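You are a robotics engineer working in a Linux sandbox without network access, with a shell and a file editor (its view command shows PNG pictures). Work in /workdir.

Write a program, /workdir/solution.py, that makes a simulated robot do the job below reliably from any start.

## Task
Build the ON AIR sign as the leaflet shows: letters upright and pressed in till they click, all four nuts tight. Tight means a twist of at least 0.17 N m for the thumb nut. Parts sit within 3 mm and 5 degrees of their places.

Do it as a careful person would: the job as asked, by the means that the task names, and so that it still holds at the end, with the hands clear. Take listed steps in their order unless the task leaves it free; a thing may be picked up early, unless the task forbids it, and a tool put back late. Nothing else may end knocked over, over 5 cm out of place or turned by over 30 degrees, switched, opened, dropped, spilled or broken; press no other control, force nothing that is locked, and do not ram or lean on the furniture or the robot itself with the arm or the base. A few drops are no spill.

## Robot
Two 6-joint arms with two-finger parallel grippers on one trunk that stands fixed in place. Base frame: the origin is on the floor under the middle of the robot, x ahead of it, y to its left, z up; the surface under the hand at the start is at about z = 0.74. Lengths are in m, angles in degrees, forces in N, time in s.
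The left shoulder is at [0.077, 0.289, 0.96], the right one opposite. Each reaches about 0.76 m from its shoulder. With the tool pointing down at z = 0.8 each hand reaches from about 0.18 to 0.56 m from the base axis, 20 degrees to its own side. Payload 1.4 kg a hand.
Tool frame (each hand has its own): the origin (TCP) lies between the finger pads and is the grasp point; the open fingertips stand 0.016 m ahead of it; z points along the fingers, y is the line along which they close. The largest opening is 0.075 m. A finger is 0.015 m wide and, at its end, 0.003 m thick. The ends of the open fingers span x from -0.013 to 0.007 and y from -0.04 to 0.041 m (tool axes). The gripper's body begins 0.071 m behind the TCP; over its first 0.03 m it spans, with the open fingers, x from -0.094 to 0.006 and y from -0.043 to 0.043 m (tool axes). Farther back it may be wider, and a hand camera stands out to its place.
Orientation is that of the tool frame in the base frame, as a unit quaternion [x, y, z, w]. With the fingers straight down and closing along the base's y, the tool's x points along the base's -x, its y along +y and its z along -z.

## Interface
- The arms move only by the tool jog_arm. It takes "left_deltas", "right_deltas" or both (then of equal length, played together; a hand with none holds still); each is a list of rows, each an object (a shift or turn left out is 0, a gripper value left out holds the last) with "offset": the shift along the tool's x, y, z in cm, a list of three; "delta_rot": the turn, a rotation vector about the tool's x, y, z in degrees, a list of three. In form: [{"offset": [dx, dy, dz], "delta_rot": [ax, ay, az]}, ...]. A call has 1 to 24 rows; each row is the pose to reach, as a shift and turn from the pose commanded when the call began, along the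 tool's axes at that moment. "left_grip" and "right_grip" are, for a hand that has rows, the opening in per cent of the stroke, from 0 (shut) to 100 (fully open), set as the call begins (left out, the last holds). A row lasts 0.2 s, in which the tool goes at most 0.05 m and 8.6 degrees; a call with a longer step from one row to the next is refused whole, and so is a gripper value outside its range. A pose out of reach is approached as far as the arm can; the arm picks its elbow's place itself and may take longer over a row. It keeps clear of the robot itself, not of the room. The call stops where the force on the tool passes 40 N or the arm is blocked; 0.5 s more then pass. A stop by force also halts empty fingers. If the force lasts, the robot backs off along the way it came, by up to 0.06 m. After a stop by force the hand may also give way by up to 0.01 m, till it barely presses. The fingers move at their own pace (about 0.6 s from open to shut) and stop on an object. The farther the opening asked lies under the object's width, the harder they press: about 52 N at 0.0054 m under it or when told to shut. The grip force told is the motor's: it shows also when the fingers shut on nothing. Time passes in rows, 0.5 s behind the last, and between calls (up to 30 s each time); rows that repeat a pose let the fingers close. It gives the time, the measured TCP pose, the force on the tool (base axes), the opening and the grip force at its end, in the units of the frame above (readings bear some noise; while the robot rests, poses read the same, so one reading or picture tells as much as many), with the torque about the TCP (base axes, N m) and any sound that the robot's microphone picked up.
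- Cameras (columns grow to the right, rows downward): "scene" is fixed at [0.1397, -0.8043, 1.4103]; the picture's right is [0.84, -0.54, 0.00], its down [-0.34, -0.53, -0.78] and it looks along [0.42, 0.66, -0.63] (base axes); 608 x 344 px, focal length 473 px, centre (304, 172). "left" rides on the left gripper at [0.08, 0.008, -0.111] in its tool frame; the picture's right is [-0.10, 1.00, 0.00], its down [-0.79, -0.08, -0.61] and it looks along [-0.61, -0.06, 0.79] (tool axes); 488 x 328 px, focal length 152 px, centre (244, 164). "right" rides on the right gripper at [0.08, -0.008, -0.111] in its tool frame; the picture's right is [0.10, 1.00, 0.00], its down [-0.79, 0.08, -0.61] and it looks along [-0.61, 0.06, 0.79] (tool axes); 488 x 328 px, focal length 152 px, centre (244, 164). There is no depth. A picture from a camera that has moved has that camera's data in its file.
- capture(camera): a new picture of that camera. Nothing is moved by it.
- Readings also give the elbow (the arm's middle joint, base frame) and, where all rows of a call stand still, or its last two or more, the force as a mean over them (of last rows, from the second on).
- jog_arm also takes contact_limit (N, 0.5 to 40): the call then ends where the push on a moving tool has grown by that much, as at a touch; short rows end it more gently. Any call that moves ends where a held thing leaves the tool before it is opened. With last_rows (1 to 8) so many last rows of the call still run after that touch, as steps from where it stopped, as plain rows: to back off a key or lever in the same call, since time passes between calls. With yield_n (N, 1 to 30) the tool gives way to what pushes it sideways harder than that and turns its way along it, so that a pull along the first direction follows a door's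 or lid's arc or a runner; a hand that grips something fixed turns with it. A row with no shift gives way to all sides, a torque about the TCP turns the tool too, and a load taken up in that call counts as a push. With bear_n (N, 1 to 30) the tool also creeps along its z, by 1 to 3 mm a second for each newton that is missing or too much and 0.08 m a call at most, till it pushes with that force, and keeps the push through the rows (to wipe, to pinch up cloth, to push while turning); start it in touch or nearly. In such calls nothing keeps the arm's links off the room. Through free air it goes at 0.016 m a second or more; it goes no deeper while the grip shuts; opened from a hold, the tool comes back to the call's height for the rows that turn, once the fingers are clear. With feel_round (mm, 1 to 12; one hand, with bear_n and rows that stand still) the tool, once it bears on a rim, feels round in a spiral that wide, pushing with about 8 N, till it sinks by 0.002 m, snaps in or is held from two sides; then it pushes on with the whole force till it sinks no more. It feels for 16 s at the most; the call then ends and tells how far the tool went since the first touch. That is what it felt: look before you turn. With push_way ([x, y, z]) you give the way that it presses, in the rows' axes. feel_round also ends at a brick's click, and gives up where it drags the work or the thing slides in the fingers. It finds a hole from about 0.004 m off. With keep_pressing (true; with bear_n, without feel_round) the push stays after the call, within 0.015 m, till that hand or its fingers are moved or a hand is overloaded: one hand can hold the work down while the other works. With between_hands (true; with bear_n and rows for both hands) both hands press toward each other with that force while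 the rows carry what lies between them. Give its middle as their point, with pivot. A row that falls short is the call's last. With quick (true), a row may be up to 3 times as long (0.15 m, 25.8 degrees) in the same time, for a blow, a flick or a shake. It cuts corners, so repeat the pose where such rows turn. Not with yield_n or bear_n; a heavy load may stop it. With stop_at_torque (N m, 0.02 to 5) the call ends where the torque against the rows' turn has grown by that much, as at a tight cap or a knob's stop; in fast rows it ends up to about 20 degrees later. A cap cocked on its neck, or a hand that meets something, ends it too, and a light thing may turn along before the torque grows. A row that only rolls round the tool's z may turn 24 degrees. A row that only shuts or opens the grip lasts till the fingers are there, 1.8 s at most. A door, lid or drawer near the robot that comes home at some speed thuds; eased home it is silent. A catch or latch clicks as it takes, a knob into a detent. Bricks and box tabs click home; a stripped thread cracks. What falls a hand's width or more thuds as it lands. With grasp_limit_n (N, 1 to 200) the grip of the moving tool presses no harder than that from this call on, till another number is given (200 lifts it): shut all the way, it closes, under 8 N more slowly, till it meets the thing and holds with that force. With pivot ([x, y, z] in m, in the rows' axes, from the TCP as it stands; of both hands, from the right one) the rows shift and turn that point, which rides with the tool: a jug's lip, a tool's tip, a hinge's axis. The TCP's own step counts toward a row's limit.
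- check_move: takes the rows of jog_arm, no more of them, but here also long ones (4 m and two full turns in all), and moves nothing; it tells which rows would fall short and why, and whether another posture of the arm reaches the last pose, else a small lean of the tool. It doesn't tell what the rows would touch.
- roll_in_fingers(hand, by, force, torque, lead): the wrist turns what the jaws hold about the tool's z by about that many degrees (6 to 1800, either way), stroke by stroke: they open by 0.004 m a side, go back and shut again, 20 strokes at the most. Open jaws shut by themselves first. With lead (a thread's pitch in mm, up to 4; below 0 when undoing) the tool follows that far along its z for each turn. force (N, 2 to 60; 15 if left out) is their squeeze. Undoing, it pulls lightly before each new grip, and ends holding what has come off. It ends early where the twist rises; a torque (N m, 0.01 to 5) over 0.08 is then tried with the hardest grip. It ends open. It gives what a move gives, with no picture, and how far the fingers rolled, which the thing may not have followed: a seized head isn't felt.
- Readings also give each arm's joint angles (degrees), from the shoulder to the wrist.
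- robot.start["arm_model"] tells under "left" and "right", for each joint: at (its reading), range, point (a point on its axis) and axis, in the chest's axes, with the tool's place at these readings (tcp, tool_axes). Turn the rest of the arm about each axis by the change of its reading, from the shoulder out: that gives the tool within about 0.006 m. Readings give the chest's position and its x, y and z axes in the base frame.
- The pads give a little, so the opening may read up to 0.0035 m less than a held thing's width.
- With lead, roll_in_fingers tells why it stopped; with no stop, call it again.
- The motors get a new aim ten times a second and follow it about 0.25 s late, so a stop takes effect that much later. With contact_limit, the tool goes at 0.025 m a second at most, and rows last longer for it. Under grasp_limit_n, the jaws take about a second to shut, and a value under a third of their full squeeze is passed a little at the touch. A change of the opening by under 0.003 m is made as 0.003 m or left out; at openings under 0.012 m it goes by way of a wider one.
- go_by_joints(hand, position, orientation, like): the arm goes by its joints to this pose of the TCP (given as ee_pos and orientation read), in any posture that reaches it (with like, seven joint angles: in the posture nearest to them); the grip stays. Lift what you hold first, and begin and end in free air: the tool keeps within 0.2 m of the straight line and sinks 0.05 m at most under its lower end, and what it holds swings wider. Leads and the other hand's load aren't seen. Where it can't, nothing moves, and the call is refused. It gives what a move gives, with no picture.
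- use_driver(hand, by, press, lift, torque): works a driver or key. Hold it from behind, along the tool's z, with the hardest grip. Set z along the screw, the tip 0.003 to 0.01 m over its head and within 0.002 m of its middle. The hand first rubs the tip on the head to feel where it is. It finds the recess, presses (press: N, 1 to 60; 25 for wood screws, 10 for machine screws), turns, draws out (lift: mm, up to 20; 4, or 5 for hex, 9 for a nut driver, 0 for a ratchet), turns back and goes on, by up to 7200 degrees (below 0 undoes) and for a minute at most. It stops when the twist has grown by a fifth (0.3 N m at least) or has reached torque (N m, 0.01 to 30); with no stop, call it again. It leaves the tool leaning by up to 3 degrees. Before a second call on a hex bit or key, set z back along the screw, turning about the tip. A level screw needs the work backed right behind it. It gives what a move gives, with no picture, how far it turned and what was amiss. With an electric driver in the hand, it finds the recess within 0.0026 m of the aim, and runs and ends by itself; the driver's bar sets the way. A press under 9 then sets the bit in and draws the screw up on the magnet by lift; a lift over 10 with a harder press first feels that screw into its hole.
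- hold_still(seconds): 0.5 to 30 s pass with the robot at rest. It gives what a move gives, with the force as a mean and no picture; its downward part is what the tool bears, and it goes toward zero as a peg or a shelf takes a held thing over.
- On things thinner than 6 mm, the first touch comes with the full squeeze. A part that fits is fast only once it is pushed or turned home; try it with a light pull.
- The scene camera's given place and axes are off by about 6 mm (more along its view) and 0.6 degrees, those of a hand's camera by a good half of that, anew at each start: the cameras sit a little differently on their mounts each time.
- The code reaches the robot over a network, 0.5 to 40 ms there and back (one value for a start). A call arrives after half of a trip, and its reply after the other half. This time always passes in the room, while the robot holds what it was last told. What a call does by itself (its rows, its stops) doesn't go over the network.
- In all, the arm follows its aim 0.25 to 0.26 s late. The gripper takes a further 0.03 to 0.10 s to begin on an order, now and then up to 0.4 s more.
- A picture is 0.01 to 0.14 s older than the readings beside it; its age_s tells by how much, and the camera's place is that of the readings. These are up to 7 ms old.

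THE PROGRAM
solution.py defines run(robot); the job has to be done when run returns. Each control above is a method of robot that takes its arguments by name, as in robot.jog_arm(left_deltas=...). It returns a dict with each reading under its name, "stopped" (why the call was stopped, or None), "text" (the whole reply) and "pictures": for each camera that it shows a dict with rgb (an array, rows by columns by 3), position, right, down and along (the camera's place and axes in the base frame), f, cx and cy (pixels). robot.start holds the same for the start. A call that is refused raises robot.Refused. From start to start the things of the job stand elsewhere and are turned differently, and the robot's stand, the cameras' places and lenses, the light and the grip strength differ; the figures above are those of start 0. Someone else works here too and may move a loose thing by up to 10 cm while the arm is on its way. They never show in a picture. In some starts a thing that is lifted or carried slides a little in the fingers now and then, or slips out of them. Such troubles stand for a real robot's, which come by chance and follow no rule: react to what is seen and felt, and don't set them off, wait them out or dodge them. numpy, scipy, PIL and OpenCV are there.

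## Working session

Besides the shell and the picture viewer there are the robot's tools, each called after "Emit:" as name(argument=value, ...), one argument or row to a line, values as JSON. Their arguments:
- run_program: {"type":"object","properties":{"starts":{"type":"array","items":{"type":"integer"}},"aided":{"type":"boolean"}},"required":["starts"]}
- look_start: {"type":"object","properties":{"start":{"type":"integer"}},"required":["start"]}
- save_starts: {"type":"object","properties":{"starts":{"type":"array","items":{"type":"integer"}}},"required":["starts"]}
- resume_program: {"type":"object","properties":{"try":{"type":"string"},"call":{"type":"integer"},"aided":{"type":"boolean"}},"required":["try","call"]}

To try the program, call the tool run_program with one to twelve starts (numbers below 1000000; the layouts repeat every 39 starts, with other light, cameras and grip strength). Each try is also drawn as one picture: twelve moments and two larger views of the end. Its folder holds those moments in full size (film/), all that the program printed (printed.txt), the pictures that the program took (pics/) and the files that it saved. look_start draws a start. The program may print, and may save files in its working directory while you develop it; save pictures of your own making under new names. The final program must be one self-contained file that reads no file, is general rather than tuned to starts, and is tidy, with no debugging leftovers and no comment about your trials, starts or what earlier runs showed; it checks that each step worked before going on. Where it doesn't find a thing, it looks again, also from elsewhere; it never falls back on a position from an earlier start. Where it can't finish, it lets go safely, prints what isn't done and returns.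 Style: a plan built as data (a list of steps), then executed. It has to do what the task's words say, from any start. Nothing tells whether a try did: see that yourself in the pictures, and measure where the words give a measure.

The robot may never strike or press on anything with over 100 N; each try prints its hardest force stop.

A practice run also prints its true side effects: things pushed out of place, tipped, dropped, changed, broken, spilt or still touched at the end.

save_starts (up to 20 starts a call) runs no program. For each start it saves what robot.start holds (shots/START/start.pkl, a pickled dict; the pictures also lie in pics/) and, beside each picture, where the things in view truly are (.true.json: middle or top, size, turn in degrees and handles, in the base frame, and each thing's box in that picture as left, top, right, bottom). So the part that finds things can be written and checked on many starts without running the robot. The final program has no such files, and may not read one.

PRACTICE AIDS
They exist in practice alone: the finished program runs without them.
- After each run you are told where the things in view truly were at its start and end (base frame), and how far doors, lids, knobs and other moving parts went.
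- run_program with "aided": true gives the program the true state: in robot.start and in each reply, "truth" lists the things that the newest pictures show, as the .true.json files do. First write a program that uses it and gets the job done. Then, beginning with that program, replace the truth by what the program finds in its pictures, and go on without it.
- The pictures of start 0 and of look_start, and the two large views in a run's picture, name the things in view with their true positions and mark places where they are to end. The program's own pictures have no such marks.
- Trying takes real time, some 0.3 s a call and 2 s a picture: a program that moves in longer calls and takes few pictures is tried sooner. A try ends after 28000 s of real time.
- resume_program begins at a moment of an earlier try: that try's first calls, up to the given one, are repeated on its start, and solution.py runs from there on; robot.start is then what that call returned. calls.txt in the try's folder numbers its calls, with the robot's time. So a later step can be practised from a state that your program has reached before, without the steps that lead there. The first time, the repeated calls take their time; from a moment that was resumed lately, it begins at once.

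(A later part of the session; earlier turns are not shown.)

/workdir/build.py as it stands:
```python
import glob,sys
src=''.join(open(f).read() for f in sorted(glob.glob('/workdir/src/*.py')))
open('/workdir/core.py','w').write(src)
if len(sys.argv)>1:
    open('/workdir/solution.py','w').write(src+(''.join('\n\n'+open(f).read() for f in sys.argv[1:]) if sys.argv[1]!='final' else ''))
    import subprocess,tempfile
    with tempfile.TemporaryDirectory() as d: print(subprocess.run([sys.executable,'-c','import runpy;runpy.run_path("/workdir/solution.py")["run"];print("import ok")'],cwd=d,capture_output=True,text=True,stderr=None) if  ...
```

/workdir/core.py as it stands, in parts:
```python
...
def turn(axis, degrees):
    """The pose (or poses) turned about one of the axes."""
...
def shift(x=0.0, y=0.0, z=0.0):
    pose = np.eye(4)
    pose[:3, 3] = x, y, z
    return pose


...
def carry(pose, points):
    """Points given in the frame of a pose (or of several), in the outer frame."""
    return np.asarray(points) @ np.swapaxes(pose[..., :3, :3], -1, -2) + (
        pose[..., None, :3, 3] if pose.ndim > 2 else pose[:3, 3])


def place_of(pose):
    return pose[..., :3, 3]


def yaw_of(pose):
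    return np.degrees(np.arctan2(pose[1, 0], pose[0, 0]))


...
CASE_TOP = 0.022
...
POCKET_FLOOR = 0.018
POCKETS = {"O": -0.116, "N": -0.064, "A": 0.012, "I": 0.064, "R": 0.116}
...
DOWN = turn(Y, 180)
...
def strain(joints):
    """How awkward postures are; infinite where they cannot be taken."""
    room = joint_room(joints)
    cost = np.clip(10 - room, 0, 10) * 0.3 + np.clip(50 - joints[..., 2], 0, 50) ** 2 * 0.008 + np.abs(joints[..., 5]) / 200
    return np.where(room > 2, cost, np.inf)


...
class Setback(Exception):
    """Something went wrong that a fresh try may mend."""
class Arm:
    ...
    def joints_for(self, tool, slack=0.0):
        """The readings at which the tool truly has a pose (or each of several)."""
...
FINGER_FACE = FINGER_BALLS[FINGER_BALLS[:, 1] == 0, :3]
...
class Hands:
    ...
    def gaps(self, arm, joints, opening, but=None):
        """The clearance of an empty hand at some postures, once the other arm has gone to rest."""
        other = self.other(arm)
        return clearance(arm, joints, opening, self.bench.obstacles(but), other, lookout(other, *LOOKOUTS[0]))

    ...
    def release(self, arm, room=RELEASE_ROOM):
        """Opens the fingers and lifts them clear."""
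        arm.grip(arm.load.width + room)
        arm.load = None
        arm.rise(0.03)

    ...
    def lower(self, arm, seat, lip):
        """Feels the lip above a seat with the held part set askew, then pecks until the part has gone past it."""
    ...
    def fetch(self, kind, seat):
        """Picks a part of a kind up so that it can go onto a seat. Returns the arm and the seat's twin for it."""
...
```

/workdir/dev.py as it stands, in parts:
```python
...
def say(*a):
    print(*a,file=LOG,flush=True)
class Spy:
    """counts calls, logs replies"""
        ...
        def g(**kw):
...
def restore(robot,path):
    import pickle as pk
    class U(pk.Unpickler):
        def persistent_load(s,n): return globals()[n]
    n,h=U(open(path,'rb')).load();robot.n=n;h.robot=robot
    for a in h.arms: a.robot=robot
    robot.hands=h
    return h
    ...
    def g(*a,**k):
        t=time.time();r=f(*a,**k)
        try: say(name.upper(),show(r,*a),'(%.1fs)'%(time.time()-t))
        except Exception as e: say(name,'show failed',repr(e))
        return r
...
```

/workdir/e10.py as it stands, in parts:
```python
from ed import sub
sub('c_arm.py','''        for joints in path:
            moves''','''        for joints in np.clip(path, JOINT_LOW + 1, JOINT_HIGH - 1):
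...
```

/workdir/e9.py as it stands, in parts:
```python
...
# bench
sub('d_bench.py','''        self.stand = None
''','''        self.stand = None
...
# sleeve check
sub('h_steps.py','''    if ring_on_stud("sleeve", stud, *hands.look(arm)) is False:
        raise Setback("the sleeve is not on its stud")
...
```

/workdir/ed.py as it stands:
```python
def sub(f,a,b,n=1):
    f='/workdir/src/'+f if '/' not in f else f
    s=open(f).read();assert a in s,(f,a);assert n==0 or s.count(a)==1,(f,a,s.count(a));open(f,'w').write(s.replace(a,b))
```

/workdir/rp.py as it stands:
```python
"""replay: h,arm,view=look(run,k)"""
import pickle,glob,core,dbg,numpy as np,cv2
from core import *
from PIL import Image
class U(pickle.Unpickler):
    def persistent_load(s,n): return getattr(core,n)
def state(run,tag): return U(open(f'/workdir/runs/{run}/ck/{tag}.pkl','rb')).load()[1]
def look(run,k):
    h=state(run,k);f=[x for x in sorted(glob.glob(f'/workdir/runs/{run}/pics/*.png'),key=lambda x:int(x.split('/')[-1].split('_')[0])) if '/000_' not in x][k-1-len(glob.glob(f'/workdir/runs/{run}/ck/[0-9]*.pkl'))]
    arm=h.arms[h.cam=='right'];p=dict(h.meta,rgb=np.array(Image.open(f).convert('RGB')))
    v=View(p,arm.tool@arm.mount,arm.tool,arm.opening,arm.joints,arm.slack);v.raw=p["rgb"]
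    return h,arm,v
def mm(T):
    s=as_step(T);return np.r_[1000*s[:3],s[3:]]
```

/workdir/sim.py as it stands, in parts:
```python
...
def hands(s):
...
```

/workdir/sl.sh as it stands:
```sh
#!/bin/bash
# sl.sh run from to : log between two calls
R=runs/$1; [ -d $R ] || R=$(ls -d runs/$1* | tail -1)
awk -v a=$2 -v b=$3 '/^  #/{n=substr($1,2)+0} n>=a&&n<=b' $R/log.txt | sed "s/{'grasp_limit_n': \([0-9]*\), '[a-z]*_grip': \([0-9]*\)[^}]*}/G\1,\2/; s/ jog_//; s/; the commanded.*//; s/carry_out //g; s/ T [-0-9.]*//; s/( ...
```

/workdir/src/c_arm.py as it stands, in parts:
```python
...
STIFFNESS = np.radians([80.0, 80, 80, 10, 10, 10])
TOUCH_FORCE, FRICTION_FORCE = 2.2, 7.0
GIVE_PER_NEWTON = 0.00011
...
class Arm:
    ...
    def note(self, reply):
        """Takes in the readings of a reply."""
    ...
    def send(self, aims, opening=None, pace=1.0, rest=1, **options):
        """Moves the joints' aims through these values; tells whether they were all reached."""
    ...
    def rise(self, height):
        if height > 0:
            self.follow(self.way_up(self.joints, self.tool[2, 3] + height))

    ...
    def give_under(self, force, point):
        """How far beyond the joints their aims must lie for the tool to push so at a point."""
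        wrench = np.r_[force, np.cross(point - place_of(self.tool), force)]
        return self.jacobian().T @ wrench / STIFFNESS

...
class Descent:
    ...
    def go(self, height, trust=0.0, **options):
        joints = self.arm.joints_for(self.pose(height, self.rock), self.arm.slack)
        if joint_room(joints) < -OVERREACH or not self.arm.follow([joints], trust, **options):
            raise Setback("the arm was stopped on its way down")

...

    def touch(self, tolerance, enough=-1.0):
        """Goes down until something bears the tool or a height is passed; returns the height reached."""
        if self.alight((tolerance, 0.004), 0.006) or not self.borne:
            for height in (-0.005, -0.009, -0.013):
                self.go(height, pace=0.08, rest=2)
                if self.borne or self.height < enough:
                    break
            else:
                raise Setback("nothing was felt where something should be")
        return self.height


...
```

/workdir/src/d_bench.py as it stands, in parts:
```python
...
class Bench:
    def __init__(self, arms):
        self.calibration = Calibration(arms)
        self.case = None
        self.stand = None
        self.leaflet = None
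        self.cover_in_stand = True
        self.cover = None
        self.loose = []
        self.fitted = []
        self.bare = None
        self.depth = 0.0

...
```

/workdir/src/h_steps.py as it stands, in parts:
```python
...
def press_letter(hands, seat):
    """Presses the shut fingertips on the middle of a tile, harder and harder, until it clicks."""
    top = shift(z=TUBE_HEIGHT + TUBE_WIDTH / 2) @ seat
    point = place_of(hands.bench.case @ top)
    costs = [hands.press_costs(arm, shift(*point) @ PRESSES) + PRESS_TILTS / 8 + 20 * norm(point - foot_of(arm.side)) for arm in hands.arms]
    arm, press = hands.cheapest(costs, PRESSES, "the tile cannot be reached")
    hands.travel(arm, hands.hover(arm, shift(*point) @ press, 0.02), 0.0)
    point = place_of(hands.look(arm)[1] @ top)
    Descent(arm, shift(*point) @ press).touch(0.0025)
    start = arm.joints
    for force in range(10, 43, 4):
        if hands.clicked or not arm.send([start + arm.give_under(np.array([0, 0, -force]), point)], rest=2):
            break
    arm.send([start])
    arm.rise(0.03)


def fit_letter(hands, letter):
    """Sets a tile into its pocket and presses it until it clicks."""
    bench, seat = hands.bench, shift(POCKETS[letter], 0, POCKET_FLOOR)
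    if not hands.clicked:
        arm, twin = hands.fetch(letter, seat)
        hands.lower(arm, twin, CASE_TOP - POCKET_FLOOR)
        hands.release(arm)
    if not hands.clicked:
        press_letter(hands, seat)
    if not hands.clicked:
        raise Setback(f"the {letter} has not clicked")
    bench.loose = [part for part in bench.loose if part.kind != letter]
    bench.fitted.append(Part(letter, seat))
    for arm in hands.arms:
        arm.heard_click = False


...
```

Emit:
resume_program(
  try="060_start13",
  call=451,
  aided=true,
)

```text
start 13: the program ran to its end; ended at 786 s after 2 calls; force stops 0; side effects: ns o is still touched; picture: runs/061_start13/film.png
truly, at the start (base frame, m): sign case middle [0.521, -0.105, 0.768], turned -90.0 degrees; spacer sleeve middle [0.515, -0.525, 0.75], turned -71.0 degrees; spacer sleeve middle [0.362, -0.525, 0.75], turned -145.0 degrees; spacer sleeve middle [0.373, -0.162, 0.75], turned 170.0 degrees; spacer sleeve middle [0.416, -0.24, 0.75], turned 140.0 degrees; clear cover middle [0.634, -0.113, 0.802], turned -91.0 degrees; red letter tile middle [0.345, 0.118, 0.749], turned 7.0 degrees; orange letter tile middle [0.717, 0.037, 0.749], turned 107.0 degrees; yellow letter tile middle [0.405, -0.035, 0.749], turned -7.0 degrees; green letter tile middle [0.43, 0.209, 0.749], turned 60.0 degrees; blue letter tile middle [0.526, 0.214, 0.749], turned -34.0 degrees; thumb nut middle [0.4, -0.337, 0.747], turned 6.0 degrees; thumb nut middle [0.547, -0.413, 0.747], turned -32.0 degrees; thumb nut middle [0.718, -0.06, 0.747], turned 52.0 degrees; thumb nut middle [0.414, -0.395, 0.747], turned -136.0 degrees; cover stand middle [0.634, -0.113, 0.752], turned -91.0 degrees
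truly, at the end (base frame, m): sign case middle [0.516, -0.104, 0.768], turned -89.0 degrees; spacer sleeve middle [0.515, -0.525, 0.75], turned -71.0 degrees; spacer sleeve middle [0.362, -0.525, 0.75], turned -145.0 degrees; spacer sleeve middle [0.373, -0.162, 0.75], turned 170.0 degrees; spacer sleeve middle [0.416, -0.24, 0.75], turned 140.0 degrees; clear cover middle [0.634, -0.113, 0.802], turned -91.0 degrees; red letter tile middle [0.515, 0.012, 0.767], turned 91.0 degrees; orange letter tile middle [0.717, 0.037, 0.749], turned 107.0 degrees; yellow letter tile middle [0.405, -0.035, 0.749], turned -7.0 degrees; green letter tile middle [0.43, 0.209, 0.749], turned 60.0 degrees; blue letter tile middle [0.526, 0.214, 0.749], turned -34.0 degrees; thumb nut middle [0.4, -0.337, 0.747], turned 6.0 degrees; thumb nut middle [0.547, -0.413, 0.747], turned -32.0 degrees; thumb nut middle [0.718, -0.06, 0.747], turned 52.0 degrees; thumb nut middle [0.414, -0.395, 0.747], turned -136.0 degrees; cover stand middle [0.634, -0.113, 0.752], turned -91.0 degrees
```

```bash
cd /workdir; grep -v "^right\|^chest\|^left_\(elbow\|orient\|grip\)" $(ls -d runs/* | tail -1)/log.txt | cut -c1-500
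```

```text
  #440 780.2 jog_ l n=24 {'bear_n': 30, 'keep_pressing': True} [514.9   1.1 794.6] F [0.19, 0.62, 26.09] w 0.0 T 0.03 stopped in row 9 (left hand): the arm was blocked (hand on something outside); the commanded pose is now the measured one
time_s: 780.2
left_ee_pos: [0.5149, 0.0011, 0.7946]
left_wrist_force: [0.9, 0.4, 1.7]
left_mean force: [0.19, 0.62, 26.09]
left_ft_torque: [-0.03, -0.03, 0.03]
left_joint angles: [37.0, 66.0, 0.0, 45.4, 53.2, 92.0, -42.1]
left joints allow a turn about the tool's z of: [70.0, -160.0]
stops so far: 1
stopped in row 9 (left hand): the arm was blocked (hand on something outside); the commanded pose is now the measured one [ 37.02  65.79  45.82  52.88  91.97 -42.11]
  #441 785.6 jog_ l n=24 {'bear_n': 30, 'keep_pressing': True} [516.7   1.2 789.4] F [-7.12, 3.78, 18.6] w 0.0 T -0.04 
time_s: 785.6
left_ee_pos: [0.5167, 0.0012, 0.7894]
left_wrist_force: [-10.3, 4.3, 24.4]
left_mean force: [-7.12, 3.78, 18.6]
left_still pressing with: 30
left_ft_torque: [-0.05, 0.15, -0.04]
left_joint angles: [37.3, 67.2, 0.0, 44.4, 53.1, 93.3, -41.8]
left joints allow a turn about the tool's z of: [70.0, -160.0]
stops so far: 1 [ 37.29  67.09  44.61  52.97  93.32 -41.85]
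```

```bash
cd /workdir; cat > e11.py <<'EOF'
from ed import sub
sub('h_steps.py','''    start = arm.joints
    for force in range(10, 43, 4):
        if hands.clicked or not arm.send([start + arm.give_under(np.array([0, 0, -force]), point)], rest=2):
            break
''','''    start, per_newton = arm.joints, arm.give_under(np.array([0, 0, -1]), point)
    steady = min(28, MOST_GIVE / np.abs(per_newton[1]))
    for force in (*np.linspace(12, steady, 5), steady + 10):
        if hands.clicked or not arm.send([start + force * per_newton], rest=2):
            break
''')
sub('c_arm.py','''TOUCH_FORCE, FRICTION_FORCE''','''MOST_GIVE = 9.3
TOUCH_FORCE, FRICTION_FORCE''')
sub('c_arm.py','''                self.go(height, pace=0.08, rest=2)
                if self.borne or self.height < enough:
''','''                self.go(height, pace=0.08, rest=2)
                if not self.borne and self.height > max(height + 0.003, enough):
                    self.lean()
                if self.borne or self.height < enough:
''')
sub('c_arm.py','''    def touch(self, tolerance''','''    def lean(self):
        """Pushes straight down a little: a far-stretched arm is too soft to feel a touch otherwise."""
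        push = self.arm.give_under(np.array([0, 0, -TOUCH_FORCE]), carry(self.arm.tool, self.points).mean(axis=0))
        self.arm.send([self.arm.joints + self.arm.lead + push], pace=0.15, rest=2)

    def touch(self, tolerance''')
EOF
python3 e11.py; cat > x1.py <<'EOF'
def run(robot):
    robot=Spy(robot);h=restore(robot,'/workdir/runs/060_start13/ck/130.pkl');arm=h.arms[0];arm.note(robot.start);arm.lead=0*arm.lead
    arm.send([arm.joints]);arm.rise(.03)
    press_letter(h,shift(POCKETS['O'],0,POCKET_FLOOR));say(h.clicked)
EOF
python3 build.py dev.py xc.py xr.py x1.py
```

```text
import ok
```

Emit:
resume_program(
  try="060_start13",
  call=439,
  aided=true,
)

```text
start 13: the program ran to its end; ended at 781 s after 16 calls; force stops 0; side effects: none; picture: runs/062_start13/film.png
truly, at the start (base frame, m): sign case middle [0.521, -0.105, 0.768], turned -90.0 degrees; spacer sleeve middle [0.515, -0.525, 0.75], turned -71.0 degrees; spacer sleeve middle [0.362, -0.525, 0.75], turned -145.0 degrees; spacer sleeve middle [0.373, -0.162, 0.75], turned 170.0 degrees; spacer sleeve middle [0.416, -0.24, 0.75], turned 140.0 degrees; clear cover middle [0.634, -0.113, 0.802], turned -91.0 degrees; red letter tile middle [0.345, 0.118, 0.749], turned 7.0 degrees; orange letter tile middle [0.717, 0.037, 0.749], turned 107.0 degrees; yellow letter tile middle [0.405, -0.035, 0.749], turned -7.0 degrees; green letter tile middle [0.43, 0.209, 0.749], turned 60.0 degrees; blue letter tile middle [0.526, 0.214, 0.749], turned -34.0 degrees; thumb nut middle [0.4, -0.337, 0.747], turned 6.0 degrees; thumb nut middle [0.547, -0.413, 0.747], turned -32.0 degrees; thumb nut middle [0.718, -0.06, 0.747], turned 52.0 degrees; thumb nut middle [0.414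, -0.395, 0.747], turned -136.0 degrees; cover stand middle [0.634, -0.113, 0.752], turned -91.0 degrees
truly, at the end (base frame, m): sign case middle [0.516, -0.104, 0.768], turned -89.0 degrees; spacer sleeve middle [0.515, -0.525, 0.75], turned -71.0 degrees; spacer sleeve middle [0.362, -0.525, 0.75], turned -145.0 degrees; spacer sleeve middle [0.373, -0.162, 0.75], turned 170.0 degrees; spacer sleeve middle [0.416, -0.24, 0.75], turned 140.0 degrees; clear cover middle [0.634, -0.113, 0.802], turned -91.0 degrees; red letter tile middle [0.515, 0.012, 0.766], turned 91.0 degrees; orange letter tile middle [0.717, 0.037, 0.749], turned 107.0 degrees; yellow letter tile middle [0.405, -0.035, 0.749], turned -7.0 degrees; green letter tile middle [0.43, 0.209, 0.749], turned 60.0 degrees; blue letter tile middle [0.526, 0.214, 0.749], turned -34.0 degrees; thumb nut middle [0.4, -0.337, 0.747], turned 6.0 degrees; thumb nut middle [0.547, -0.413, 0.747], turned -32.0 degrees; thumb nut middle [0.718, -0.06, 0.747], turned 52.0 degrees; thumb nut middle [0.414, -0.395, 0.747], turned -136.0 degrees; cover stand middle [0.634, -0.113, 0.752], turned -91.0 degrees
```

```bash
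cd /workdir; ./sl.sh 062 0 9999 220
```

```text
 #440 761.7 l n=2 [512.7 2.6 815.4] F [2.05, -1.95, 0.11] w 0.0 
 #441 763.2 l n=5 [513.5 2.1 854.7] F [-1.4, -0.1, -1.2] w 0.0 
 #442 765.1 l n=5 [512.2 2.1 819.1] F [-0.83, 0.47, 0.7] w 0.0 
(pic 1) LOOK 
 #444 766.2 l n=3 [510.7 3.6 810. ] F [0.9, -0.6, -0.2] w 0.0 
 #445 768.2 l n=7 [511.9 2.4 801.1] F [-3.96, 3.03, -0.6] w 0.0 
ALIGHT (True, array([0.81, 2.14])) 
 #446 769.9 l n=6 [514.2 1.2 795.3] F [-2.83, 2.32, 1.0] w 0.0 
 #447 771.2 l n=4 [514.3 1.3 794.7] F [-0.53, 0.4, 3.33] w 0.0 
TOUCH left None h -2.2 toolxy [-1.22 1.21] yaw -0.0 rock -1.8 elbow 47 
 #448 772.5 l n=4 [512.4 -0.2 792.3] F [0.9, -1.12, 12.28] w 0.0 
 #449 773.6 l n=3 [511.7 -1. 790.9] F [0.27, -0.08, 14.5] w 0.0 
 #450 774.7 l n=3 [510.9 -0.6 789.8] F [-0.58, 0.61, 17.21] w 0.0 
 #451 775.9 l n=3 [510.2 1. 788.5] F [1.3, -0.4, 20.02] w 0.0 
 #452 777.0 l n=3 [508.9 1.3 786.6] F [0.85, -0.31, 22.95] w 0.0 
 #453 778.2 l n=4 [513.2 0.6 793.1] F [1.19, -0.03, 29.59] w 0.0 heard: snap | stopped in row 4 (left hand): the arm was blocked (hand on something outside)
 #454 779.1 l n=2 [513.8 1.2 793.6] F [-2.6, 2.2, 1.5] w 0.0 
 #455 780.6 l n=5 [508.1 4.7 813.8] F [-0.9, 1.4, 0.2] w 0.0 
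True
```

```bash
cd /workdir; cat > e12.py <<'EOF'
from ed import sub
sub('h_steps.py','''    if not hands.clicked:
        arm, twin = hands.fetch(letter, seat)
        hands.lower(arm, twin, CASE_TOP - POCKET_FLOOR)
        hands.release(arm)
    if not hands.clicked:
        press_letter(hands, seat)
    if not hands.clicked:
        raise Setback(f"the {letter} has not clicked")
    bench.loose = [part for part in bench.loose if part.kind != letter]
''','''    if not hands.clicked and not bench.unpressed:
        arm, twin = hands.fetch(letter, seat)
        hands.lower(arm, twin, CASE_TOP - POCKET_FLOOR)
        hands.release(arm)
    bench.loose, bench.unpressed = [part for part in bench.loose if part.kind != letter], True
    if not hands.clicked:
        press_letter(hands, seat)
    bench.unpressed = False
    if not hands.clicked:
        raise Setback(f"the {letter} has not clicked")
''')
sub('d_bench.py','''        self.fitted = []
''','''        self.fitted = []
        self.unpressed = False
''')
EOF
python3 e12.py; python3 build.py; grep "DRAG_WAY\|RECOVERED" runs/060_start10/log.txt | cut -c1-120 | head -5; cat > z46.py <<'EOF'
from rp import *
import sys
np.set_printoptions(precision=3,suppress=True,linewidth=200)
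h=state('060_start10','s3');b=h.bench;p=[p for p in b.loose if p.kind=='A'][0];print(place_of(p.pose),place_of(b.stand),yaw_of(b.stand),place_of(b.leaflet),b.depth)
top=carry(p.pose,(0,0,.017));arm=h.arms[0]
heading,tilt,roll=np.array(list(itertools.product(range(-90,91,5),range(35,91,5),range(-135,136,15)))).T
P=turn(Z,heading)@turn(Y,-tilt)@turn(Z,roll)@DOWN;tips=carry(P,FINGER_FACE[:5]);w=special.softmax(-tips[...,2:]/.001,axis=1);P[:,:3,3]=-(tips*w).sum(1)
for dx in (0,-.015):
  J=arm.joints_for(shift(*top)@shift(dx)@P);ok=np.isfinite(strain(J));print(dx,ok.sum(),'tilts',set(tilt[ok]))
  if ok.any():
    for name in ('all','nocover'):
        b.cover_in_stand=name=='all';g=h.gaps(arm,J[ok],0,p);i=np.argsort(-g)[:4];print(name,[(heading[ok][k],tilt[ok][k],roll[ok][k],round(g[k]*1000,1),round(J[ok][k][2])) for k in i])
EOF
python3 z46.py 2>&1 | tail | sed 's/np.int64//g; s/np.float64//g'
```

```text
DRAG_WAY ('A', array([0.8 , 0.13])) (0.0s)
RECOVERED [('I', [336, -2], 13), ('R', [392, 450], 7), ('sleeve', [430, -369], 9), ('nut', [464, -269], 11), ('nut', [64
DRAG_WAY ('A', array([0.8 , 0.12])) (0.0s)
RECOVERED [('I', [334, -1], 18), ('R', [392, 452], 10), ('sleeve', [431, -370], 13), ('nut', [464, -269], 14), ('nut', [
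DRAG_WAY ('A', array([0.8 , 0.13])) (0.0s)
[0.803 0.127 0.739] [0.578 0.014 0.74 ] 92.90675637822756 [ 0.712 -0.163  0.74 ] 0.8034685213046152
0 479 tilts {(65), (70), (75), (80), (85), (90), (60)}
all [((-45), (75), (-90), (-10.0), 25), ((-5), (65), (60), (-10.3), 22), ((-30), (65), (-60), (-10.4), 24), ((5), (65), (60), (-11.0), 24)]
nocover [((-30), (60), (-90), (15.3), 25), ((-5), (60), (90), (15.3), 21), ((0), (60), (90), (15.3), 25), ((-25), (60), (-90), (15.2), 24)]
-0.015 951 tilts {(65), (70), (75), (80), (50), (85), (55), (90), (60)}
all [((-35), (55), (-75), (15.2), 22), ((-30), (55), (-75), (15.2), 25), ((5), (55), (75), (15.2), 24), ((0), (55), (75), (15.2), 24)]
nocover [((-40), (55), (-90), (15.5), 27), ((-35), (55), (-90), (15.5), 32), ((-30), (55), (-90), (15.5), 33), ((-25), (55), (-90), (15.5), 33)]
```

```bash
cd /workdir && ls && wc -l src/* && cat build.py && cat st.sh sl.sh
```

```text
D.pkl
FE.pkl
R.pkl
S.pkl
__pycache__
a1.py
build.py
c0.py
c1.py
c2.py
c3.py
c4.py
c5.py
c6.py
c7.py
c8.py
c9.py
cal_054_start21.pkl
cal_059_start11.pkl
cal_059_start14.pkl
cal_059_start15.pkl
cal_059_start2.pkl
cal_059_start5.pkl
cal_059_start7.pkl
cal_059_start8.pkl
cal_059_start9.pkl
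cl.sh
core.py
dbg.py
dev.py
ds.py
e1.py
e10.py
e11.py
e12.py
e2.py
e3.py
e4.py
e5.py
e6.py
e7.py
e8.py
e9.py
ed.py
f1.py
g0.py
g1.py
g2.py
g3.py
g4.py
g5.py
g6.py
k0.py
kin.py
lay.py
lg.sh
mkshots.py
mont.py
n1.py
n2.py
pic.py
pics
pk.py
pk2.py
q1.py
q2.py
q3.py
q4.py
r1.py
r2.py
r3.py
r4.py
r5.py
rp.py
runs
s0.py
shots
sim.py
sl.sh
solution.py
src
src_052
src_054
src_059
st.sh
start0
t1.py
t2.py
t3.py
t4.py
t5.py
t6.py
tab.py
v
x1.py
x2.py
x3.py
x4.py
x5.py
x6.py
x7.py
x8.py
x9.py
xc.py
xl.py
xr.py
xs.py
y1.py
z1.py
z10.py
z11.py
z12.py
z13.py
z14.py
z15.py
z16.py
z17.py
z18.py
z19.py
z2.py
z20.py
z21.py
z22.py
z23.py
z24.py
z25.py
z26.py
z27.py
z28.py
z29.py
z3.py
z30.py
z31.py
z32.py
z33.py
z34.py
z35.py
z36.py
z37.py
z38.py
z39.py
z4.py
z40.py
z41.py
z42.py
z43.py
z44.py
z45.py
z46.py
z5.py
z6.py
z7.py
z8.py
z9.py
   272 src/a_geometry.py
   525 src/b_vision.py
   313 src/c_arm.py
   184 src/d_bench.py
   128 src/e_route.py
   532 src/f_hands.py
   222 src/g_cover.py
    55 src/h_steps.py
    77 src/i_nuts.py
    43 src/z_plan.py
  2351 total
import glob,sys
src=''.join(open(f).read() for f in sorted(glob.glob('/workdir/src/*.py')))
open('/workdir/core.py','w').write(src)
if len(sys.argv)>1:
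    open('/workdir/solution.py','w').write(src+(''.join('\n\n'+open(f).read() for f in sys.argv[1:]) if sys.argv[1]!='final' else ''))
    import subprocess,tempfile
    with tempfile.TemporaryDirectory() as d: print(subprocess.run([sys.executable,'-c','import runpy;runpy.run_path("/workdir/solution.py")["run"];print("import ok")'],cwd=d,capture_output=True,text=True,stderr=None) if 0 else subprocess.getoutput(f'cd {d} && {sys.executable} -c \'import runpy;runpy.run_path("/workdir/solution.py")["run"];print("import ok")\' 2>&1 | tail -4'))
#!/bin/bash
# st.sh N : step summary of the last N runs
for R in $(ls -d runs/* | tail -${1:-1}); do echo "## $R $(stat -c %y $R/solution.py | cut -c12-16)..$(stat -c %y $R/log.txt | cut -c12-16)"; grep "=====\|SETBACK\|DRAG_WAY\|COVERWAY\|SEE_STRAYS \[(\|TURNING\|Error\|stopped\|thud\|crack" $R/log.txt | sed 's/=====STEP \([0-9]*\) .*/[\1]/; s/ [0-9.]* jog_.*stopped/ stopped/; s/; the commanded.*//; s/carry_out //g; s/ g / /g; s/run //g; s/([0-9.]*s)//; s/array//g; s/SETBACK/!/; s/ in row [0-9]*//' | tr -s ' ' | cut -c1-170 | tr '\n' ' '; echo; done
#!/bin/bash
# sl.sh run from to : log between two calls
R=runs/$1; [ -d $R ] || R=$(ls -d runs/$1* | tail -1)
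awk -v a=$2 -v b=$3 '/^  #/{n=substr($1,2)+0} n>=a&&n<=b' $R/log.txt | sed "s/{'grasp_limit_n': \([0-9]*\), '[a-z]*_grip': \([0-9]*\)[^}]*}/G\1,\2/; s/ jog_//; s/; the commanded.*//; s/carry_out //g; s/ T [-0-9.]*//; s/([0-9.]*s)//" | tr -s ' ' | awk '/capture/{printf "(pic %s) ",$3;next}{print}' | cut -c1-${4:-200}
```

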